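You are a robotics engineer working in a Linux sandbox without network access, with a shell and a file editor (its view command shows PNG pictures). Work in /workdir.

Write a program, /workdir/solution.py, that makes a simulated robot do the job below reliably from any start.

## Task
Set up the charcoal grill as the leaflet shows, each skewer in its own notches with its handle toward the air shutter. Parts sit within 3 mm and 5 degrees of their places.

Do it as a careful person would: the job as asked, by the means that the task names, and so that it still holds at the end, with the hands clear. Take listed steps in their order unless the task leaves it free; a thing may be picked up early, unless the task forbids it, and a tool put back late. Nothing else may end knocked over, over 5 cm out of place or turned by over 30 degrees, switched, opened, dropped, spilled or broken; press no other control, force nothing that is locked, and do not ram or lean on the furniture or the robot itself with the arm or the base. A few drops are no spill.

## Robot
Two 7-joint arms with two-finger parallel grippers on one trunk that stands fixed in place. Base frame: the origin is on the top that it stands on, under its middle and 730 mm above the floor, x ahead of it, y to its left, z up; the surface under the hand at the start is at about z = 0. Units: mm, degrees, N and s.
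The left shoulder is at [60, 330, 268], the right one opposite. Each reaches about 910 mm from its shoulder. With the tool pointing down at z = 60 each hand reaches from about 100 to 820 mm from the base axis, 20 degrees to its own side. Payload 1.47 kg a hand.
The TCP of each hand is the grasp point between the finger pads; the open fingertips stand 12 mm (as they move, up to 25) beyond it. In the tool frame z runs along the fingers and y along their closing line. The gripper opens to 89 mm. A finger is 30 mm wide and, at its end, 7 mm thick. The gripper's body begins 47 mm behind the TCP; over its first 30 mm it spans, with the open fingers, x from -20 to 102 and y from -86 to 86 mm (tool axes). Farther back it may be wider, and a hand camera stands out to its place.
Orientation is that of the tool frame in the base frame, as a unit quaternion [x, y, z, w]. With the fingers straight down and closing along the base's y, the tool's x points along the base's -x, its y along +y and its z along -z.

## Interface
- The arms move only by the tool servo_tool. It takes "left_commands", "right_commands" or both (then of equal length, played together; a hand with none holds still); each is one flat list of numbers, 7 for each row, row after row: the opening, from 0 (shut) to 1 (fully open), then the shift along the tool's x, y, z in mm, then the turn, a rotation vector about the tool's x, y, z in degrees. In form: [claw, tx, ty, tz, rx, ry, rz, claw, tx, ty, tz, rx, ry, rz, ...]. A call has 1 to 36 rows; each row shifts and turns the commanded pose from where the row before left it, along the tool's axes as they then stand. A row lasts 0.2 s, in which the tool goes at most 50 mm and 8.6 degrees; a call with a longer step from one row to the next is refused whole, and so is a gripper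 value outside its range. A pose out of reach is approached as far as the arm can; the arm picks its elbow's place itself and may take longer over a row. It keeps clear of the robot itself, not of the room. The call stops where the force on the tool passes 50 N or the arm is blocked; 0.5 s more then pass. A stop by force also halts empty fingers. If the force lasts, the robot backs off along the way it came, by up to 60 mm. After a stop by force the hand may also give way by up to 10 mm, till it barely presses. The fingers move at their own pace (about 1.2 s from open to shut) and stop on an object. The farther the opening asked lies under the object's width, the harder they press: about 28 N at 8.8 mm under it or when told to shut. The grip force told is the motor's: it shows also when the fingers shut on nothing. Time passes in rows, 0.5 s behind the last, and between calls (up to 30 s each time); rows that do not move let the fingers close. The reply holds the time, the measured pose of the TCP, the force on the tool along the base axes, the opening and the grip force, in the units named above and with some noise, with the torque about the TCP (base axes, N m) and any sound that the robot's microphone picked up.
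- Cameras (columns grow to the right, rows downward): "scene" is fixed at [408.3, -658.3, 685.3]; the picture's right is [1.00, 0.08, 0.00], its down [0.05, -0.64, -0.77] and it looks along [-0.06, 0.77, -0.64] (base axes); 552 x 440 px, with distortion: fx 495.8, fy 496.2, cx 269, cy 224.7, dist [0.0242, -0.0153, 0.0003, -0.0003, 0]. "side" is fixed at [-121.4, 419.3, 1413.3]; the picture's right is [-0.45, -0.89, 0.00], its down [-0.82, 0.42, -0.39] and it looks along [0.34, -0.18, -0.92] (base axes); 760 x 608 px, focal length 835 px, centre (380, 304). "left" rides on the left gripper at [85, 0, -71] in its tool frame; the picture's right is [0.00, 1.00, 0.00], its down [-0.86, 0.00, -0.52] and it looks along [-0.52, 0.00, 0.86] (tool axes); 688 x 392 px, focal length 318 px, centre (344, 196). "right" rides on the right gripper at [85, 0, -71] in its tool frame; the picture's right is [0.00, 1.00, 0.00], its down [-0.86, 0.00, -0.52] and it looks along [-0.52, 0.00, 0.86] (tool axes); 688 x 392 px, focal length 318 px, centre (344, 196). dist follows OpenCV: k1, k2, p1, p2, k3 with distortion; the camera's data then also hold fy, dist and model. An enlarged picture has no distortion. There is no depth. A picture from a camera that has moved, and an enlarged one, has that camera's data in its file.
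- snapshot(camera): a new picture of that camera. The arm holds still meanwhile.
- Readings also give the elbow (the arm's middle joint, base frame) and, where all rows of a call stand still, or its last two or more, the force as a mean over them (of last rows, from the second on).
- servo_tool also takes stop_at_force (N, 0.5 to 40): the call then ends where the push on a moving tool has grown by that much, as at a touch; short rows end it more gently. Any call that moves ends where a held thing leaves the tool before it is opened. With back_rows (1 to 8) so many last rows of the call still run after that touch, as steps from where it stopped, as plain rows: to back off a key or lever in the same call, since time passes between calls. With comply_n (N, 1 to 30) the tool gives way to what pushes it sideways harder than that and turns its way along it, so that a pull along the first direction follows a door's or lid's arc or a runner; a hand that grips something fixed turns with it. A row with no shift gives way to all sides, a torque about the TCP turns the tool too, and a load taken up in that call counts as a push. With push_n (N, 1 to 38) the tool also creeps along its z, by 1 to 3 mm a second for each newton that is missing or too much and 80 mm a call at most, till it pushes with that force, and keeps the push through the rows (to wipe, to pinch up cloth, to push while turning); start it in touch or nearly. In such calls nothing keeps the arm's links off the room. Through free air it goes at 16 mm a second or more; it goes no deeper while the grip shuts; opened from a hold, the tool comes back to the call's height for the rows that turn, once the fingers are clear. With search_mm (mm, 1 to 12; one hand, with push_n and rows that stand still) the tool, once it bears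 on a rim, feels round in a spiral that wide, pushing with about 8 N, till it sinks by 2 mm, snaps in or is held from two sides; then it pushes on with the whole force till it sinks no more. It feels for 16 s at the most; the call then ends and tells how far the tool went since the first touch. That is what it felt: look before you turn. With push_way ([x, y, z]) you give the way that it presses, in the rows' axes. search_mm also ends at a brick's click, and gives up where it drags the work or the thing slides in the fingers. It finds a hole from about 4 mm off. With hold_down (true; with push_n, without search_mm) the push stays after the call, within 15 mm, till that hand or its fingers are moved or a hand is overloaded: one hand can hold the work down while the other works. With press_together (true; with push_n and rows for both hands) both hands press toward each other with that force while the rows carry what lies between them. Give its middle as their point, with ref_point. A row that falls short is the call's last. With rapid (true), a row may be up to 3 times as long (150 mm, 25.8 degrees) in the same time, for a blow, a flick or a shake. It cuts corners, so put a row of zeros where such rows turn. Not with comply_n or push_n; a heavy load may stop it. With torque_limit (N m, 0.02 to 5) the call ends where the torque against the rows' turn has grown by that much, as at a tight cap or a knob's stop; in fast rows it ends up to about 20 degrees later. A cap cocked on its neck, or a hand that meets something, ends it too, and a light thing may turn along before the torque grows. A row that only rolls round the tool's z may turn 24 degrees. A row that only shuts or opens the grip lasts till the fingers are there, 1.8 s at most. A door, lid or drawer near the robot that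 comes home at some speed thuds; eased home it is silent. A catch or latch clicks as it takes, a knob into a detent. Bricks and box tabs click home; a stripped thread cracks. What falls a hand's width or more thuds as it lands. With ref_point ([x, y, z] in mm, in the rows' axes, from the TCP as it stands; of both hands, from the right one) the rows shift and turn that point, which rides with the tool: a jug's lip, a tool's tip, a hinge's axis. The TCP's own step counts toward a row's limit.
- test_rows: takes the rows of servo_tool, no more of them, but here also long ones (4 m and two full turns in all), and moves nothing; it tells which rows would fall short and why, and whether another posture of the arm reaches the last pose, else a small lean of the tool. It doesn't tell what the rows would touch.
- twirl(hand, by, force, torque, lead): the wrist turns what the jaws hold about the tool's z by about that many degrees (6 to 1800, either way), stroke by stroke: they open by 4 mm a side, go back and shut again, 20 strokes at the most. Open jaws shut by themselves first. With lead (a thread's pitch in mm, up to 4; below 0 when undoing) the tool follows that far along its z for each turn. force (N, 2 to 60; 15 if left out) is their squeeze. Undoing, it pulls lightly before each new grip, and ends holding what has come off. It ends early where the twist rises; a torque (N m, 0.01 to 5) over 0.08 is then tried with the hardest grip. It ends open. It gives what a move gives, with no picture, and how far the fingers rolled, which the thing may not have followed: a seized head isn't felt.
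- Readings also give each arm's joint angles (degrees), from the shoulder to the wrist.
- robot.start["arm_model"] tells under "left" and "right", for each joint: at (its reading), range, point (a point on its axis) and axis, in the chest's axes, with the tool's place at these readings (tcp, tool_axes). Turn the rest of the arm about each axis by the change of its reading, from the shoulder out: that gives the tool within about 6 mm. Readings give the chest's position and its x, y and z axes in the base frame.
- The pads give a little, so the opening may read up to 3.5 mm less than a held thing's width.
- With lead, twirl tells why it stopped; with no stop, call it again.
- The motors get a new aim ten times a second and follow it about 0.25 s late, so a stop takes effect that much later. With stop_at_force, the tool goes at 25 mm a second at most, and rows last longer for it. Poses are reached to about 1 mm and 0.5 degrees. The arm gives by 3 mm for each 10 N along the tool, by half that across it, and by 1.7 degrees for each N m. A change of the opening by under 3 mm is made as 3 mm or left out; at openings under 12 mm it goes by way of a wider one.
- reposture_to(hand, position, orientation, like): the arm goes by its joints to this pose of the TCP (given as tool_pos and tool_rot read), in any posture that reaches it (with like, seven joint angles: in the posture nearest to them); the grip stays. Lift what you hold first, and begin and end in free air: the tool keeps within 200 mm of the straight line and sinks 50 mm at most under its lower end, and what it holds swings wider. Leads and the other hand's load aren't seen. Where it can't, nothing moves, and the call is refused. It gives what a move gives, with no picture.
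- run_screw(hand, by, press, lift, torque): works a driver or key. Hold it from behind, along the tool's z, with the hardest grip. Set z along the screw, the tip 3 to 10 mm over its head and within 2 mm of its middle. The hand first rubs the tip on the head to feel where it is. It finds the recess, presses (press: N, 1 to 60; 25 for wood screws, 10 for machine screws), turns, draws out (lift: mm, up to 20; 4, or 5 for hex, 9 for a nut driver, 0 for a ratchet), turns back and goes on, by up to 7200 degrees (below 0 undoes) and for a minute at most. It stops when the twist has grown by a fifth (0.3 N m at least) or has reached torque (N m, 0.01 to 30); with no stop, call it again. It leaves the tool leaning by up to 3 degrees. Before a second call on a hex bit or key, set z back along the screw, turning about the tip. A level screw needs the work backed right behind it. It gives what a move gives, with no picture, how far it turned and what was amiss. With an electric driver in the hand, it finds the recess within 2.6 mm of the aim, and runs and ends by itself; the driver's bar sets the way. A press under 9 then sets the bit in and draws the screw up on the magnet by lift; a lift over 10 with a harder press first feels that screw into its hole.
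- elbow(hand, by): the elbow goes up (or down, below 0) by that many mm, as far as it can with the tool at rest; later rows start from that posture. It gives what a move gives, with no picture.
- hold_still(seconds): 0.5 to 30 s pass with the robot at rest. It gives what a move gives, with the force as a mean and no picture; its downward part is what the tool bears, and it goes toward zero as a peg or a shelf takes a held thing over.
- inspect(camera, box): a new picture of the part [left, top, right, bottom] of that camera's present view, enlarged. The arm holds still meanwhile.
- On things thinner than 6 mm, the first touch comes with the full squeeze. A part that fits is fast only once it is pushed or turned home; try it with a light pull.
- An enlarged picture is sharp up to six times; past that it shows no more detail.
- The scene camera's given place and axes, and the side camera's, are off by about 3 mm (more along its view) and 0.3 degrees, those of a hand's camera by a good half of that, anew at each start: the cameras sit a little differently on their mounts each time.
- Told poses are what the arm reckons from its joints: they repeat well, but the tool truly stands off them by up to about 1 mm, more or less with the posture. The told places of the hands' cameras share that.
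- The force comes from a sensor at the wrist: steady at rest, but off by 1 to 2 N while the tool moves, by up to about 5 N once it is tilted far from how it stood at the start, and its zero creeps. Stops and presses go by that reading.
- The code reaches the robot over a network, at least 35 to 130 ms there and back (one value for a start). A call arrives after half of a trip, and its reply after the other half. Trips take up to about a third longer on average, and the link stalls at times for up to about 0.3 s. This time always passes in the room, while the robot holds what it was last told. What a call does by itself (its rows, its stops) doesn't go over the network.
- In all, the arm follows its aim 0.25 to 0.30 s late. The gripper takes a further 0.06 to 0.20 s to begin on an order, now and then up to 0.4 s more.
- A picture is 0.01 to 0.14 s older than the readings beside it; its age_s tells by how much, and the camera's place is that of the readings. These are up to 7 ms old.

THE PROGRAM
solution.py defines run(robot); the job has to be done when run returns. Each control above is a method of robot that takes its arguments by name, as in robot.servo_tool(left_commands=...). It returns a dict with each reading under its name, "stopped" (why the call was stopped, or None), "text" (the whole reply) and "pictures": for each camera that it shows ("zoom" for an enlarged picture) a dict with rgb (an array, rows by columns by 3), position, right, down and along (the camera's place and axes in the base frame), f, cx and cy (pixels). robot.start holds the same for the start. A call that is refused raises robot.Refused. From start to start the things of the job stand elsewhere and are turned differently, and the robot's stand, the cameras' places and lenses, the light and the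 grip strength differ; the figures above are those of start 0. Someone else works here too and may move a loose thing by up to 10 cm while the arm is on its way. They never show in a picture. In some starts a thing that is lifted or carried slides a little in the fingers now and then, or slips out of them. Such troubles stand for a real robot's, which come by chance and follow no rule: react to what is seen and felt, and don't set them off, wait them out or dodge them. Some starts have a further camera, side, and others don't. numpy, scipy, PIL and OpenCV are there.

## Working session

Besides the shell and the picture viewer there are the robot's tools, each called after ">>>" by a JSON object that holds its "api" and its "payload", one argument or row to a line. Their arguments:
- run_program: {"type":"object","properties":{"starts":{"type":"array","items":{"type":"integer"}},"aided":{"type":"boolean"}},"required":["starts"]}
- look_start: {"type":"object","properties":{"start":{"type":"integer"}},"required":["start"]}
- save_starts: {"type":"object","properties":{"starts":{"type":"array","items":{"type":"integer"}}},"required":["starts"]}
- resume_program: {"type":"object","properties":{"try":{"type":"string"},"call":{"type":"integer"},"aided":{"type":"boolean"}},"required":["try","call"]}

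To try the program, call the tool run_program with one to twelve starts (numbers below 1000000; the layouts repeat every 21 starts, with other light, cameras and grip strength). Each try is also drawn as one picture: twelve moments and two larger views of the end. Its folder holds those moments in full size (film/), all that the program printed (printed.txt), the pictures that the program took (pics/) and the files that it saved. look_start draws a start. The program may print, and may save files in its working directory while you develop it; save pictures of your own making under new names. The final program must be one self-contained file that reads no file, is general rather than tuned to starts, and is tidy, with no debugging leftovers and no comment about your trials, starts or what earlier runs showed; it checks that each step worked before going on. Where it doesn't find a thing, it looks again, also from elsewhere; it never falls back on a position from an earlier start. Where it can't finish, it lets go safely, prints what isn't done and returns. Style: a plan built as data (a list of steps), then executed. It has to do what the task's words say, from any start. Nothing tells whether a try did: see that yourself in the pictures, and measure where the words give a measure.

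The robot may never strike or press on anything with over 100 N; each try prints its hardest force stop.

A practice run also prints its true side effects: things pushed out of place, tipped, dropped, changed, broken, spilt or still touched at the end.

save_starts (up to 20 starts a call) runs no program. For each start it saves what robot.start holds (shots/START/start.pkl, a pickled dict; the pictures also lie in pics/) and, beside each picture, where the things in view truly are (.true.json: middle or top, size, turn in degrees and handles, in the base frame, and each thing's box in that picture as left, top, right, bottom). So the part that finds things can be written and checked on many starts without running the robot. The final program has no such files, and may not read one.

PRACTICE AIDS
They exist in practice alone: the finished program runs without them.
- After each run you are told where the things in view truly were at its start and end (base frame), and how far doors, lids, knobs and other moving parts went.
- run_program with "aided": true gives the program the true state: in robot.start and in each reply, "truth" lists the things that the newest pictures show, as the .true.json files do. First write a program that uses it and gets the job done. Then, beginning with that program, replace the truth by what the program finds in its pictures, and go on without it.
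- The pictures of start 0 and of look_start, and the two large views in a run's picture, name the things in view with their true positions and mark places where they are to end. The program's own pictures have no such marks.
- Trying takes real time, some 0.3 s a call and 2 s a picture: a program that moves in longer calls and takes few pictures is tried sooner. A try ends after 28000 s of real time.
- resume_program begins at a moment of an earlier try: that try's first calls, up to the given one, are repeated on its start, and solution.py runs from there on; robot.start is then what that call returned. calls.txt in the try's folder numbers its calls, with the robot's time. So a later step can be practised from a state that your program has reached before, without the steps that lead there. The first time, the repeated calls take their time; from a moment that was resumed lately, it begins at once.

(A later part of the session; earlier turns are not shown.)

>>> {"api": "run_program", "payload": {
  "starts": [172,173,174,175,176,177,178,179,180,181,182,183]
}}

```text
start 172: the program ran to its end; ended at 921 s after 547 calls; force stops 0; side effects: none; picture: runs/063_start172/film.png
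truly, at the start (base frame, mm): clay table grill middle [298.0, 271.0, 62.0], turned -161.0 degrees; iron fire grate middle [138.0, 595.0, 16.0], turned 99.0 degrees; air shutter middle [611.0, 152.0, 4.0], turned -55.0 degrees; notched rail middle [380.0, 582.0, 20.0], turned -83.0 degrees; charcoal stick middle [544.0, 5.0, 13.0], turned 168.0 degrees; notched rail middle [428.0, 588.0, 20.0], turned -83.0 degrees; charcoal stick middle [417.0, -267.0, 13.0], turned -172.0 degrees; chicken skewer middle [296.0, -222.0, 13.0], turned 92.0 degrees; pepper skewer middle [302.0, 102.0, 13.0], turned 97.0 degrees; meatball skewer middle [208.0, -28.0, 21.0], turned -78.0 degrees; shutter stand middle [445.0, 15.0, 20.0], turned -90.0 degrees; skewer plate middle [236.0, -91.0, 5.0], turned -78.0 degrees; leaflet middle [584.0, 554.0, 133.0], turned -91.0 degrees
truly, at the end (base frame, mm): clay table grill middle [298.0, 271.0, 62.0], turned -161.0 degrees; iron fire grate middle [299.0, 268.0, 82.0], turned 19.0 degrees; air shutter middle [274.0, 345.0, 60.0], turned -161.0 degrees; notched rail middle [319.0, 212.0, 124.0], turned -161.0 degrees; charcoal stick middle [357.0, 287.0, 84.0], turned -162.0 degrees; notched rail middle [281.0, 323.0, 124.0], turned 19.0 degrees; charcoal stick middle [241.0, 248.0, 84.0], turned -161.0 degrees; chicken skewer middle [357.0, 300.0, 129.0], turned 19.0 degrees; pepper skewer middle [295.0, 281.0, 129.0], turned -161.0 degrees; meatball skewer middle [233.0, 260.0, 129.0], turned -161.0 degrees; shutter stand middle [445.0, 15.0, 20.0], turned -90.0 degrees; rail holder middle [403.0, 585.0, 9.0], turned -83.0 degrees; leaflet middle [584.0, 554.0, 133.0], turned -91.0 degrees
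The grill is set up.

start 173: the program ran to its end; ended at 1092 s after 638 calls; force stops 0; side effects: none; picture: runs/063_start173/film.png
truly, at the start (base frame, mm): clay table grill middle [296.0, 256.0, 62.0], turned -91.0 degrees; iron fire grate middle [158.0, 588.0, 16.0], turned 100.0 degrees; air shutter middle [522.0, 180.0, 4.0], turned 4.0 degrees; notched rail middle [257.0, 643.0, 12.0], turned -84.0 degrees; charcoal stick middle [588.0, 65.0, 13.0], turned -20.0 degrees; notched rail middle [438.0, 279.0, 12.0], turned 92.0 degrees; charcoal stick middle [551.0, -89.0, 13.0], turned -80.0 degrees; chicken skewer middle [356.0, -127.0, 13.0], turned -173.0 degrees; pepper skewer middle [250.0, -177.0, 22.0], turned -142.0 degrees; meatball skewer middle [173.0, 11.0, 24.0], turned 119.0 degrees; shutter stand middle [445.0, 15.0, 20.0], turned -90.0 degrees; skewer plate middle [238.0, -72.0, 5.0], turned -88.0 degrees
truly, at the end (base frame, mm): clay table grill middle [296.0, 256.0, 62.0], turned -91.0 degrees; iron fire grate middle [300.0, 255.0, 82.0], turned 89.0 degrees; air shutter middle [218.0, 257.0, 60.0], turned -91.0 degrees; notched rail middle [241.0, 257.0, 124.0], turned -91.0 degrees; charcoal stick middle [301.0, 318.0, 84.0], turned -91.0 degrees; notched rail middle [358.0, 255.0, 124.0], turned 89.0 degrees; charcoal stick middle [299.0, 194.0, 84.0], turned -91.0 degrees; chicken skewer middle [286.0, 321.0, 129.0], turned -91.0 degrees; pepper skewer middle [285.0, 256.0, 129.0], turned -91.0 degrees; meatball skewer middle [284.0, 192.0, 129.0], turned -91.0 degrees; shutter stand middle [445.0, 15.0, 20.0], turned -90.0 degrees; skewer plate middle [238.0, -72.0, 5.0], turned -88.0 degrees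; rail holder middle [375.0, 550.0, 9.0], turned -90.0 degrees
grate onto the ledges: the grate has been moved
The grill is set up.

start 174: the program ran to its end; ended at 1077 s after 627 calls; force stops 0; side effects: none; picture: runs/063_start174/film.png
truly, at the start (base frame, mm): clay table grill middle [257.0, 248.0, 62.0], turned -92.0 degrees; iron fire grate middle [106.0, 595.0, 16.0], turned -22.0 degrees; air shutter middle [255.0, -235.0, 4.0], turned 141.0 degrees; notched rail middle [481.0, 357.0, 12.0], turned 80.0 degrees; charcoal stick middle [403.0, 148.0, 13.0], turned -114.0 degrees; notched rail middle [464.0, 644.0, 12.0], turned 83.0 degrees; charcoal stick middle [502.0, -126.0, 13.0], turned 148.0 degrees; chicken skewer middle [397.0, -187.0, 13.0], turned 6.0 degrees; pepper skewer middle [165.0, -80.0, 20.0], turned 100.0 degrees; meatball skewer middle [187.0, 65.0, 13.0], turned -103.0 degrees; shutter stand middle [445.0, 15.0, 20.0], turned -90.0 degrees; skewer plate middle [249.0, -80.0, 5.0], turned -95.0 degrees; leaflet middle [623.0, 536.0, 133.0], turned -89.0 degrees; rail holder middle [375.0, 550.0, 9.0], turned -90.0 degrees
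truly, at the end (base frame, mm): clay table grill middle [257.0, 248.0, 62.0], turned -92.0 degrees; iron fire grate middle [261.0, 249.0, 82.0], turned -92.0 degrees; air shutter middle [179.0, 251.0, 60.0], turned -92.0 degrees; notched rail middle [319.0, 246.0, 124.0], turned 88.0 degrees; charcoal stick middle [263.0, 311.0, 84.0], turned -92.0 degrees; notched rail middle [202.0, 250.0, 124.0], turned -92.0 degrees; charcoal stick middle [259.0, 189.0, 84.0], turned 88.0 degrees; chicken skewer middle [249.0, 314.0, 129.0], turned -92.0 degrees; pepper skewer middle [247.0, 250.0, 129.0], turned -92.0 degrees; meatball skewer middle [243.0, 184.0, 129.0], turned 88.0 degrees; shutter stand middle [445.0, 15.0, 20.0], turned -90.0 degrees; skewer plate middle [249.0, -80.0, 5.0], turned -95.0 degrees
The grill is set up.

start 175: the program ran to its end; ended at 1339 s after 774 calls; force stops 0; side effects: none; picture: runs/063_start175/film.png
truly, at the start (base frame, mm): clay table grill middle [244.0, 192.0, 62.0], turned -99.0 degrees; iron fire grate middle [146.0, 518.0, 16.0], turned 63.0 degrees; air shutter middle [502.0, 17.0, 4.0], turned -158.0 degrees; notched rail middle [334.0, 514.0, 20.0], turned -81.0 degrees; charcoal stick middle [449.0, -132.0, 13.0], turned 28.0 degrees; notched rail middle [382.0, 522.0, 20.0], turned -81.0 degrees; charcoal stick middle [490.0, -54.0, 13.0], turned -164.0 degrees; chicken skewer middle [229.0, -85.0, 21.0], turned -79.0 degrees; pepper skewer middle [190.0, -219.0, 21.0], turned 91.0 degrees; meatball skewer middle [465.0, 162.0, 13.0], turned -74.0 degrees; shutter stand middle [395.0, -35.0, 20.0], turned -90.0 degrees; skewer plate middle [232.0, -158.0, 5.0], turned -94.0 degrees
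truly, at the end (base frame, mm): clay table grill middle [244.0, 192.0, 62.0], turned -99.0 degrees; iron fire grate middle [248.0, 192.0, 82.0], turned -99.0 degrees; air shutter middle [167.0, 205.0, 60.0], turned -99.0 degrees; notched rail middle [306.0, 182.0, 124.0], turned -99.0 degrees; charcoal stick middle [238.0, 131.0, 84.0], turned 81.0 degrees; notched rail middle [189.0, 201.0, 124.0], turned -99.0 degrees; charcoal stick middle [257.0, 252.0, 84.0], turned 81.0 degrees; chicken skewer middle [243.0, 258.0, 129.0], turned -99.0 degrees; pepper skewer middle [234.0, 194.0, 129.0], turned -99.0 degrees; meatball skewer middle [225.0, 130.0, 129.0], turned -99.0 degrees; shutter stand middle [395.0, -35.0, 20.0], turned -90.0 degrees
first charcoal stick onto the grate: the charcoal stick slipped out of the fingers
meatball skewer into the right notches: the meatball skewer is not in its place
The grill is set up.

start 176: the program ran to its end; ended at 1402 s after 809 calls; force stops 0; side effects: none; picture: runs/063_start176/film.png
truly, at the start (base frame, mm): clay table grill middle [268.0, 190.0, 62.0], turned -89.0 degrees; iron fire grate middle [206.0, 577.0, 16.0], turned 37.0 degrees; air shutter middle [570.0, 71.0, 4.0], turned 172.0 degrees; notched rail middle [395.0, 522.0, 20.0], turned -81.0 degrees; charcoal stick middle [557.0, -124.0, 13.0], turned -90.0 degrees; notched rail middle [442.0, 529.0, 20.0], turned -81.0 degrees; charcoal stick middle [484.0, -160.0, 13.0], turned -7.0 degrees; chicken skewer middle [258.0, -115.0, 21.0], turned -88.0 degrees; pepper skewer middle [544.0, -257.0, 13.0], turned -92.0 degrees; meatball skewer middle [241.0, -24.0, 21.0], turned -87.0 degrees; shutter stand middle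 [445.0, -35.0, 20.0], turned -90.0 degrees; skewer plate middle [259.0, -90.0, 5.0], turned -87.0 degrees; leaflet middle [634.0, 400.0, 133.0], turned -84.0 degrees
truly, at the end (base frame, mm): clay table grill middle [268.0, 190.0, 62.0], turned -89.0 degrees; iron fire grate middle [273.0, 190.0, 82.0], turned 91.0 degrees; air shutter middle [190.0, 189.0, 60.0], turned -89.0 degrees; notched rail middle [330.0, 192.0, 124.0], turned -89.0 degrees; charcoal stick middle [273.0, 129.0, 84.0], turned 91.0 degrees; notched rail middle [213.0, 190.0, 124.0], turned -89.0 degrees; charcoal stick middle [271.0, 252.0, 84.0], turned 91.0 degrees; chicken skewer middle [258.0, 256.0, 129.0], turned -89.0 degrees; pepper skewer middle [257.0, 190.0, 129.0], turned -89.0 degrees; meatball skewer middle [258.0, 125.0, 129.0], turned -89.0 degrees; skewer plate middle [259.0, -90.0, 5.0], turned -87.0 degrees; shutter stand middle [445.0, -35.0, 20.0], turned -90.0 degrees
air shutter into its guides: the air shutter slipped out of the fingers
grate onto the ledges: the grate slipped out of the fingers
grate onto the ledges: the grate slipped out of the fingers
chicken skewer into the left notches: the chicken skewer slipped out of the fingers
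The grill is set up.

start 177: the program ran to its end; ended at 1822 s after 876 calls; force stops 0; side effects: none; picture: runs/063_start177/film.png
truly, at the start (base frame, mm): clay table grill middle [281.0, 180.0, 62.0], turned -1.0 degrees; iron fire grate middle [210.0, 492.0, 16.0], turned 92.0 degrees; air shutter middle [145.0, 26.0, 4.0], turned 44.0 degrees; notched rail middle [339.0, 423.0, 20.0], turned -79.0 degrees; charcoal stick middle [430.0, -325.0, 13.0], turned -56.0 degrees; notched rail middle [115.0, 541.0, 12.0], turned -90.0 degrees; charcoal stick middle [460.0, 45.0, 13.0], turned 29.0 degrees; chicken skewer middle [288.0, -273.0, 21.0], turned -139.0 degrees; pepper skewer middle [587.0, -39.0, 13.0], turned 78.0 degrees; meatball skewer middle [208.0, -134.0, 21.0], turned -73.0 degrees; leaflet middle [583.0, 304.0, 133.0], turned -91.0 degrees; shutter stand middle [395.0, -85.0, 20.0], turned -90.0 degrees; skewer plate middle [241.0, -194.0, 5.0], turned -73.0 degrees; rail holder middle [363.0, 428.0, 9.0], turned -79.0 degrees
truly, at the end (base frame, mm): clay table grill middle [281.0, 180.0, 62.0], turned -1.0 degrees; iron fire grate middle [281.0, 184.0, 82.0], turned -1.0 degrees; air shutter middle [280.0, 103.0, 60.0], turned -1.0 degrees; notched rail middle [281.0, 243.0, 124.0], turned -1.0 degrees; charcoal stick middle [342.0, 184.0, 84.0], turned -1.0 degrees; notched rail middle [280.0, 126.0, 124.0], turned 179.0 degrees; charcoal stick middle [219.0, 185.0, 84.0], turned -1.0 degrees; chicken skewer middle [215.0, 169.0, 129.0], turned 0.0 degrees; pepper skewer middle [280.0, 171.0, 129.0], turned -1.0 degrees; meatball skewer middle [346.0, 170.0, 129.0], turned -1.0 degrees; leaflet middle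 [583.0, 304.0, 133.0], turned -91.0 degrees; shutter stand middle [395.0, -85.0, 20.0], turned -90.0 degrees; rail holder middle [363.0, 428.0, 9.0], turned -79.0 degrees
pepper skewer into the middle notches: the pepper skewer has been moved
The grill is set up.

start 178: the program ran to its end; ended at 1052 s after 642 calls; force stops 0; side effects: none; picture: runs/063_start178/film.png
truly, at the start (base frame, mm): clay table grill middle [251.0, 241.0, 62.0], turned -107.0 degrees; iron fire grate middle [190.0, 523.0, 16.0], turned 167.0 degrees; air shutter middle [577.0, -33.0, 4.0], turned 154.0 degrees; notched rail middle [351.0, 550.0, 20.0], turned -90.0 degrees; charcoal stick middle [561.0, -111.0, 13.0], turned -171.0 degrees; notched rail middle [457.0, 527.0, 12.0], turned -87.0 degrees; charcoal stick middle [452.0, -208.0, 13.0], turned 84.0 degrees; chicken skewer middle [555.0, 229.0, 13.0], turned 137.0 degrees; pepper skewer middle [177.0, -109.0, 17.0], turned -116.0 degrees; meatball skewer middle [288.0, -266.0, 13.0], turned -142.0 degrees; shutter stand middle [445.0, 15.0, 20.0], turned -90.0 degrees; skewer plate middle [271.0, -57.0, 5.0], turned -88.0 degrees
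truly, at the end (base frame, mm): clay table grill middle [251.0, 241.0, 62.0], turned -107.0 degrees; iron fire grate middle [255.0, 240.0, 82.0], turned 73.0 degrees; air shutter middle [177.0, 264.0, 60.0], turned -107.0 degrees; notched rail middle [311.0, 223.0, 124.0], turned -107.0 degrees; charcoal stick middle [273.0, 300.0, 84.0], turned -107.0 degrees; notched rail middle [199.0, 257.0, 124.0], turned 73.0 degrees; charcoal stick middle [236.0, 181.0, 84.0], turned 73.0 degrees; chicken skewer middle [262.0, 307.0, 129.0], turned -107.0 degrees; pepper skewer middle [242.0, 244.0, 129.0], turned -107.0 degrees; meatball skewer middle [223.0, 182.0, 129.0], turned -107.0 degrees; shutter stand middle [445.0, 15.0, 20.0], turned -90.0 degrees; skewer plate middle [271.0, -57.0, 5.0], turned -88.0 degrees
first charcoal stick onto the grate: the charcoal stick has been moved
The grill is set up.

start 179: the program ran to its end; ended at 1102 s after 636 calls; force stops 0; side effects: none; picture: runs/063_start179/film.png
truly, at the start (base frame, mm): clay table grill middle [276.0, 236.0, 62.0], turned 92.0 degrees; iron fire grate middle [121.0, 567.0, 16.0], turned 102.0 degrees; air shutter middle [518.0, 135.0, 4.0], turned 132.0 degrees; notched rail middle [456.0, 472.0, 12.0], turned 87.0 degrees; charcoal stick middle [484.0, -155.0, 13.0], turned -100.0 degrees; notched rail middle [251.0, 569.0, 12.0], turned 83.0 degrees; charcoal stick middle [405.0, -109.0, 13.0], turned 71.0 degrees; chicken skewer middle [262.0, -53.0, 21.0], turned -89.0 degrees; pepper skewer middle [226.0, -187.0, 13.0], turned 90.0 degrees; meatball skewer middle [260.0, 14.0, 21.0], turned -89.0 degrees; shutter stand middle [445.0, 15.0, 20.0], turned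 -90.0 degrees; skewer plate middle [276.0, -53.0, 5.0], turned -89.0 degrees; leaflet middle [609.0, 502.0, 133.0], turned -84.0 degrees
truly, at the end (base frame, mm): clay table grill middle [276.0, 236.0, 62.0], turned 92.0 degrees; iron fire grate middle [273.0, 236.0, 82.0], turned 92.0 degrees; air shutter middle [354.0, 239.0, 60.0], turned 92.0 degrees; notched rail middle [213.0, 235.0, 124.0], turned -88.0 degrees; charcoal stick middle [270.0, 298.0, 84.0], turned 92.0 degrees; notched rail middle [331.0, 239.0, 124.0], turned 92.0 degrees; charcoal stick middle [275.0, 175.0, 84.0], turned 92.0 degrees; chicken skewer middle [290.0, 172.0, 129.0], turned 92.0 degrees; pepper skewer middle [288.0, 237.0, 129.0], turned -88.0 degrees; meatball skewer middle [283.0, 302.0, 129.0], turned 92.0 degrees; shutter stand middle [445.0, 15.0, 20.0], turned -90.0 degrees; rail holder middle [375.0, 550.0, 9.0], turned -90.0 degrees; skewer plate middle [276.0, -53.0, 5.0], turned -89.0 degrees; leaflet middle [609.0, 502.0, 133.0], turned -84.0 degrees
The grill is set up.

start 180: the program ran to its end; ended at 1452 s after 812 calls; force stops 0; side effects: none; picture: runs/063_start180/film.png
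truly, at the start (base frame, mm): clay table grill middle [254.0, 187.0, 62.0], turned 178.0 degrees; iron fire grate middle [238.0, 508.0, 16.0], turned 79.0 degrees; air shutter middle [398.0, 23.0, 4.0], turned 85.0 degrees; notched rail middle [453.0, 380.0, 12.0], turned -96.0 degrees; charcoal stick middle [418.0, -277.0, 13.0], turned -116.0 degrees; notched rail middle [399.0, 450.0, 20.0], turned -90.0 degrees; charcoal stick middle [644.0, -205.0, 13.0], turned 147.0 degrees; chicken skewer middle [216.0, -174.0, 21.0], turned -76.0 degrees; pepper skewer middle [229.0, -258.0, 21.0], turned 72.0 degrees; meatball skewer middle [150.0, -92.0, 21.0], turned -105.0 degrees; shutter stand middle [406.0, -65.0, 20.0], turned -67.0 degrees; skewer plate middle [230.0, -171.0, 5.0], turned -76.0 degrees; leaflet middle [620.0, 276.0, 133.0], turned -94.0 degrees
truly, at the end (base frame, mm): clay table grill middle [254.0, 187.0, 62.0], turned 178.0 degrees; iron fire grate middle [254.0, 185.0, 82.0], turned -2.0 degrees; air shutter middle [256.0, 265.0, 60.0], turned 178.0 degrees; notched rail middle [252.0, 125.0, 124.0], turned 178.0 degrees; charcoal stick middle [314.0, 181.0, 84.0], turned 178.0 degrees; notched rail middle [255.0, 241.0, 124.0], turned 178.0 degrees; charcoal stick middle [192.0, 185.0, 84.0], turned 178.0 degrees; chicken skewer middle [318.0, 194.0, 129.0], turned 178.0 degrees; pepper skewer middle [254.0, 196.0, 129.0], turned 178.0 degrees; meatball skewer middle [189.0, 200.0, 129.0], turned 178.0 degrees; rail holder middle [375.0, 450.0, 9.0], turned -90.0 degrees; leaflet middle [620.0, 276.0, 133.0], turned -94.0 degrees; shutter stand middle [406.0, -65.0, 20.0], turned -67.0 degrees
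grate onto the ledges: the grate has slid in the fingers
second charcoal stick onto the grate: the charcoal stick slipped out of the fingers
second charcoal stick onto the grate: the charcoal stick has slid in the fingers
The grill is set up.

start 181: the program ran to its end; ended at 1188 s after 714 calls; force stops 0; side effects: none; picture: runs/063_start181/film.png
truly, at the start (base frame, mm): clay table grill middle [264.0, 246.0, 62.0], turned -84.0 degrees; iron fire grate middle [229.0, 600.0, 16.0], turned -86.0 degrees; air shutter middle [460.0, -122.0, 4.0], turned -66.0 degrees; notched rail middle [414.0, 536.0, 20.0], turned -87.0 degrees; charcoal stick middle [440.0, 192.0, 13.0], turned -96.0 degrees; notched rail middle [462.0, 539.0, 20.0], turned -87.0 degrees; charcoal stick middle [643.0, 97.0, 13.0], turned -172.0 degrees; chicken skewer middle [196.0, -123.0, 21.0], turned -18.0 degrees; pepper skewer middle [304.0, -243.0, 13.0], turned -21.0 degrees; meatball skewer middle [149.0, 12.0, 21.0], turned 111.0 degrees; shutter stand middle [445.0, 15.0, 20.0], turned -90.0 degrees; skewer plate middle [216.0, -65.0, 5.0], turned -74.0 degrees; leaflet middle [633.0, 482.0, 133.0], turned -92.0 degrees; rail holder middle [438.0, 537.0, 9.0], turned -87.0 degrees
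truly, at the end (base frame, mm): clay table grill middle [264.0, 246.0, 62.0], turned -84.0 degrees; iron fire grate middle [268.0, 246.0, 82.0], turned 96.0 degrees; air shutter middle [186.0, 238.0, 60.0], turned -84.0 degrees; notched rail middle [326.0, 253.0, 124.0], turned -84.0 degrees; charcoal stick middle [261.0, 308.0, 84.0], turned -85.0 degrees; notched rail middle [209.0, 241.0, 124.0], turned 96.0 degrees; charcoal stick middle [273.0, 185.0, 84.0], turned -84.0 degrees; chicken skewer middle [248.0, 310.0, 129.0], turned -84.0 degrees; pepper skewer middle [255.0, 245.0, 129.0], turned -84.0 degrees; meatball skewer middle [259.0, 181.0, 129.0], turned -84.0 degrees; shutter stand middle [445.0, 15.0, 20.0], turned -90.0 degrees; skewer plate middle [216.0, -65.0, 5.0], turned -74.0 degrees
The grill is set up.

start 182: the program ran to its end; ended at 1294 s after 735 calls; force stops 0; side effects: none; picture: runs/063_start182/film.png
truly, at the start (base frame, mm): clay table grill middle [275.0, 257.0, 62.0], turned -90.0 degrees; iron fire grate middle [248.0, 591.0, 16.0], turned 71.0 degrees; air shutter middle [447.0, 216.0, 4.0], turned 73.0 degrees; notched rail middle [396.0, 551.0, 20.0], turned -86.0 degrees; charcoal stick middle [584.0, 136.0, 13.0], turned 167.0 degrees; notched rail middle [444.0, 554.0, 20.0], turned -86.0 degrees; charcoal stick middle [544.0, -112.0, 13.0], turned 99.0 degrees; chicken skewer middle [176.0, 53.0, 13.0], turned 94.0 degrees; pepper skewer middle [414.0, -162.0, 13.0], turned 169.0 degrees; meatball skewer middle [164.0, -62.0, 19.0], turned 132.0 degrees; shutter stand middle [445.0, 15.0, 20.0], turned -90.0 degrees; leaflet middle [626.0, 519.0, 133.0], turned -84.0 degrees; skewer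 plate middle [255.0, -92.0, 5.0], turned -89.0 degrees; rail holder middle [420.0, 552.0, 9.0], turned -86.0 degrees
truly, at the end (base frame, mm): clay table grill middle [275.0, 257.0, 62.0], turned -90.0 degrees; iron fire grate middle [280.0, 256.0, 82.0], turned 90.0 degrees; air shutter middle [197.0, 256.0, 60.0], turned -90.0 degrees; notched rail middle [337.0, 257.0, 124.0], turned -90.0 degrees; charcoal stick middle [279.0, 318.0, 84.0], turned 90.0 degrees; notched rail middle [220.0, 257.0, 124.0], turned -90.0 degrees; charcoal stick middle [279.0, 196.0, 84.0], turned 90.0 degrees; chicken skewer middle [265.0, 321.0, 129.0], turned -90.0 degrees; pepper skewer middle [264.0, 256.0, 129.0], turned -90.0 degrees; meatball skewer middle [264.0, 191.0, 129.0], turned -90.0 degrees; shutter stand middle [445.0, 15.0, 20.0], turned -90.0 degrees; skewer plate middle [255.0, -92.0, 5.0], turned -89.0 degrees
meatball skewer into the right notches: the meatball skewer is not in its place
The grill is set up.

start 183: the program ran to its end; ended at 1372 s after 795 calls; force stops 0; side effects: none; picture: runs/063_start183/film.png
truly, at the start (base frame, mm): clay table grill middle [325.0, 191.0, 62.0], turned 173.0 degrees; iron fire grate middle [219.0, 480.0, 16.0], turned 93.0 degrees; air shutter middle [622.0, 47.0, 4.0], turned 136.0 degrees; notched rail middle [457.0, 477.0, 12.0], turned -92.0 degrees; charcoal stick middle [412.0, -206.0, 13.0], turned -86.0 degrees; notched rail middle [394.0, 443.0, 20.0], turned -94.0 degrees; charcoal stick middle [625.0, -196.0, 13.0], turned 43.0 degrees; chicken skewer middle [204.0, -108.0, 21.0], turned 38.0 degrees; pepper skewer middle [261.0, 32.0, 13.0], turned 72.0 degrees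; meatball skewer middle [262.0, -308.0, 13.0], turned 82.0 degrees; shutter stand middle [445.0, -85.0, 20.0], turned -90.0 degrees; skewer plate middle [247.0, -147.0, 5.0], turned -100.0 degrees
truly, at the end (base frame, mm): clay table grill middle [324.0, 191.0, 62.0], turned 173.0 degrees; iron fire grate middle [323.0, 187.0, 82.0], turned -7.0 degrees; air shutter middle [333.0, 268.0, 60.0], turned 173.0 degrees; notched rail middle [331.0, 245.0, 124.0], turned -6.0 degrees; charcoal stick middle [384.0, 180.0, 84.0], turned -7.0 degrees; notched rail middle [317.0, 129.0, 124.0], turned 174.0 degrees; charcoal stick middle [264.0, 195.0, 84.0], turned -7.0 degrees; chicken skewer middle [390.0, 193.0, 129.0], turned 174.0 degrees; pepper skewer middle [326.0, 202.0, 129.0], turned 173.0 degrees; meatball skewer middle [261.0, 208.0, 129.0], turned 173.0 degrees; rail holder middle [370.0, 445.0, 9.0], turned -94.0 degrees; leaflet middle [626.0, 392.0, 133.0], turned -90.0 degrees; shutter stand middle [445.0, -85.0, 20.0], turned -90.0 degrees
air shutter into its guides: the air shutter slipped out of the fingers
second charcoal stick onto the grate: the charcoal stick slipped out of the fingers
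meatball skewer into the right notches: the meatball skewer slipped out of the fingers
The grill is set up.
```

```bash
cd /workdir && cat > /tmp/e063.txt <<'EOF'
172 298 271 -161 299 268 19 274 345 -161 319 212 -161 357 287 -162 281 323 19 241 248 -161 357 300 19 295 281 -161 233 260 -161
173 296 256 -91 300 255 89 218 257 -91 241 257 -91 301 318 -91 358 255 89 299 194 -91 286 321 -91 285 256 -91 284 192 -91
174 257 248 -92 261 249 -92 179 251 -92 319 246 88 263 311 -92 202 250 -92 259 189 88 249 314 -92 247 250 -92 243 184 88
175 244 192 -99 248 192 -99 167 205 -99 306 182 -99 238 131 81 189 201 -99 257 252 81 243 258 -99 234 194 -99 225 130 -99
176 268 190 -89 273 190 91 190 189 -89 330 192 -89 273 129 91 213 190 -89 271 252 91 258 256 -89 257 190 -89 258 125 -89
177 281 180 -1 281 184 -1 280 103 -1 281 243 -1 342 184 -1 280 126 179 219 185 -1 215 169 0 280 171 -1 346 170 -1
178 251 241 -107 255 240 73 177 264 -107 311 223 -107 273 300 -107 199 257 73 236 181 73 262 307 -107 242 244 -107 223 182 -107
179 276 236 92 273 236 92 354 239 92 213 235 -88 270 298 92 331 239 92 275 175 92 290 172 92 288 237 -88 283 302 92
180 254 187 178 254 185 -2 256 265 178 252 125 178 314 181 178 255 241 178 192 185 178 318 194 178 254 196 178 189 200 178
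181 264 246 -84 268 246 96 186 238 -84 326 253 -84 261 308 -85 209 241 96 273 185 -84 248 310 -84 255 245 -84 259 181 -84
182 275 257 -90 280 256 90 197 256 -90 337 257 -90 279 318 90 220 257 -90 279 196 90 265 321 -90 264 256 -90 264 191 -90
183 324 191 173 323 187 -7 333 268 173 331 245 -6 384 180 -7 317 129 174 264 195 -7 390 193 174 326 202 173 261 208 173
EOF
cat /tmp/e063.txt >> dev/ends.txt; python3 dev/chk.py < /tmp/e063.txt; cat dev/chk.py; cat dev/build.py; ls runs | tail -5
```

```text
172 worst 1.8 1 (0.0,-0.8) (-1.4,-0.5) (-0.6,0.1) (0.2,0.1) (-0.9,-0.2) (0.2,-0.8) (-0.2,1.8) (-0.4,-0.4) (0.0,-0.8)
173 worst 1.2 0 (0.9,0.0) (0.4,-0.8) (-0.0,-0.5) (-0.9,-0.1) (-0.1,-0.5) (0.7,0.1) (0.2,-1.1) (0.2,-1.0) (-0.8,-0.9)
174 worst 2.3 0 (-1.1,-0.0) (-0.3,-0.8) (-0.2,-0.5) (-2.0,-0.2) (-0.1,-0.5) (-2.3,0.1) (-0.7,-0.3) (-1.6,-0.1) (-0.6,-1.8)
175 worst 1.3 0 (-0.6,-0.0) (-0.8,-0.8) (0.2,0.3) (-0.0,-0.4) (-0.3,-1.2) (-0.1,-0.5) (-0.0,-1.3) (-0.4,-0.2) (-0.8,0.9)
176 worst 1.6 0 (0.1,1.0) (-0.4,-0.8) (-0.9,-0.5) (-0.1,-0.1) (-1.0,-0.5) (-0.7,0.1) (-1.2,1.2) (-0.2,-1.0) (-0.2,-1.1)
177 worst 2.3 1 (-0.1,-0.0) (0.3,0.2) (-1.1,0.5) (-0.3,1.1) (-0.1,0.5) (-0.9,-0.1) (-0.8,-2.2) (-0.8,1.0) (0.2,1.1)
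178 worst 1.8 0 (-0.2,0.1) (-0.4,-0.2) (-0.3,0.1) (-1.7,-0.2) (-0.1,0.1) (0.6,-0.8) (-1.3,1.2) (-0.2,0.5) (-0.4,0.5)
179 worst 2.1 0 (0.1,-1.0) (0.3,-0.8) (1.2,0.5) (1.0,-0.2) (1.1,-0.6) (0.3,-0.9) (0.6,-1.8) (0.6,-2.0) (0.7,0.7)
180 worst 2.0 0 (-0.1,-2.0) (0.7,-0.8) (-0.2,-0.5) (1.0,-0.1) (0.9,0.5) (0.7,0.2) (1.3,0.8) (0.3,1.0) (0.4,-0.7)
181 worst 2.0 1 (0.4,-0.0) (-0.2,-1.2) (-0.5,-0.1) (-0.8,-0.5) (-0.8,-0.7) (0.4,-1.4) (-0.3,0.8) (0.1,0.9) (-0.9,-1.8)
182 worst 1.4 0 (1.0,1.0) (1.0,-0.8) (0.0,-0.5) (0.2,0.0) (-0.0,-0.5) (-0.2,-0.0) (1.0,0.0) (1.0,-1.0) (1.0,-1.0)
183 worst 1.3 1 (0.5,0.1) (0.5,-0.3) (-0.4,0.0) (0.3,-0.4) (-0.6,-0.1) (-1.2,-0.7) (-0.3,-0.0) (-0.6,-1.2) (-0.4,0.8)
"""stdin lines: start gx gy gyaw  then x y yaw of grate shutter rail coal rail coal chicken pepper meatball"""
import sys,numpy as np
P=[[(0,4)],[(0,-77.25)],[(0,62.5),(0,-54.5)],[(61.2,4),(-61.2,4)],[(0,62.5),(0,-54.5)],[(61.2,4),(-61.2,4)],[(-65,-10)],[(0,-10)],[(65,-10)]]
for l in sys.stdin:
    v=np.array(l.split(),float); g=v[1:3]; a=np.radians(v[3]); R=np.array([[np.cos(a),np.sin(a)],[-np.sin(a),np.cos(a)]]); out=[]
    for p,(x,y,yaw) in zip(P,v[4:].reshape(-1,3)):
        q=R@((x,y)-g); e=min(q-np.array(p),key=np.linalg.norm); out.append((np.linalg.norm(e).round(1),int((yaw-v[3]+45)%90-45),e))
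    print(int(v[0]),'worst',max(o[0] for o in out),max(abs(o[1]) for o in out),*[f"({o[2][0]:.1f},{o[2][1]:.1f})" for o in out])
import sys,re
parts=['a_geometry','b_shapes','c_arm','c_things','d_vision','d_search','f_body','g_scene','h_job']
s=''.join(open(f'/workdir/src/{p}.py').read() for p in parts)
if 'final' in sys.argv:
    s=''.join(l for l in s.splitlines(True) if not l.rstrip().endswith('#D'))
else:
    s+=open('/workdir/dev/hooks.py').read()
    for a in sys.argv[1:]: s+='\n'+open(a).read()
compile(s,'solution.py','exec'); open('/workdir/solution.py','w').write(s); print(len(s.splitlines()),'lines')
063_start179
063_start180
063_start181
063_start182
063_start183
```

```bash
cd /workdir && wc -l src/* solution.py; cat dev/t_shut.py | head -60
```

```text
   122 src/a_geometry.py
   117 src/b_shapes.py
   121 src/c_arm.py
   231 src/c_things.py
   299 src/d_search.py
   213 src/d_vision.py
   246 src/f_body.py
   200 src/g_scene.py
   583 src/h_job.py
  2159 solution.py
  4291 total
import glob,re,numpy as np
for d in sorted(glob.glob('/workdir/runs/05[5-9]_*')+glob.glob('/workdir/runs/06*')):
    try: L=open(d+'/log.txt').read().splitlines()
    except: continue
    seq=[];name=None;out=[]
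    for l in L:
        l=re.sub(r' +',' ',l)
        m=re.search(r'\] choose (.*?) (left|right) (\d+)',l)
        if m: name=m.group(1); h=m.group(2)[0]+m.group(3)
        if name!='air shutter': continue
        m=re.search(r'\] leant \[.*?\] \[(.*?)\]',l)
        if m: out.append('|'+h)
        m=re.search(r'\] lowered \[(.*?)\]',l)
        if m: out.append('%.0f'%float(m.group(1).split()[2]))
    if len(out)>2: print(d[14:],*out)
```

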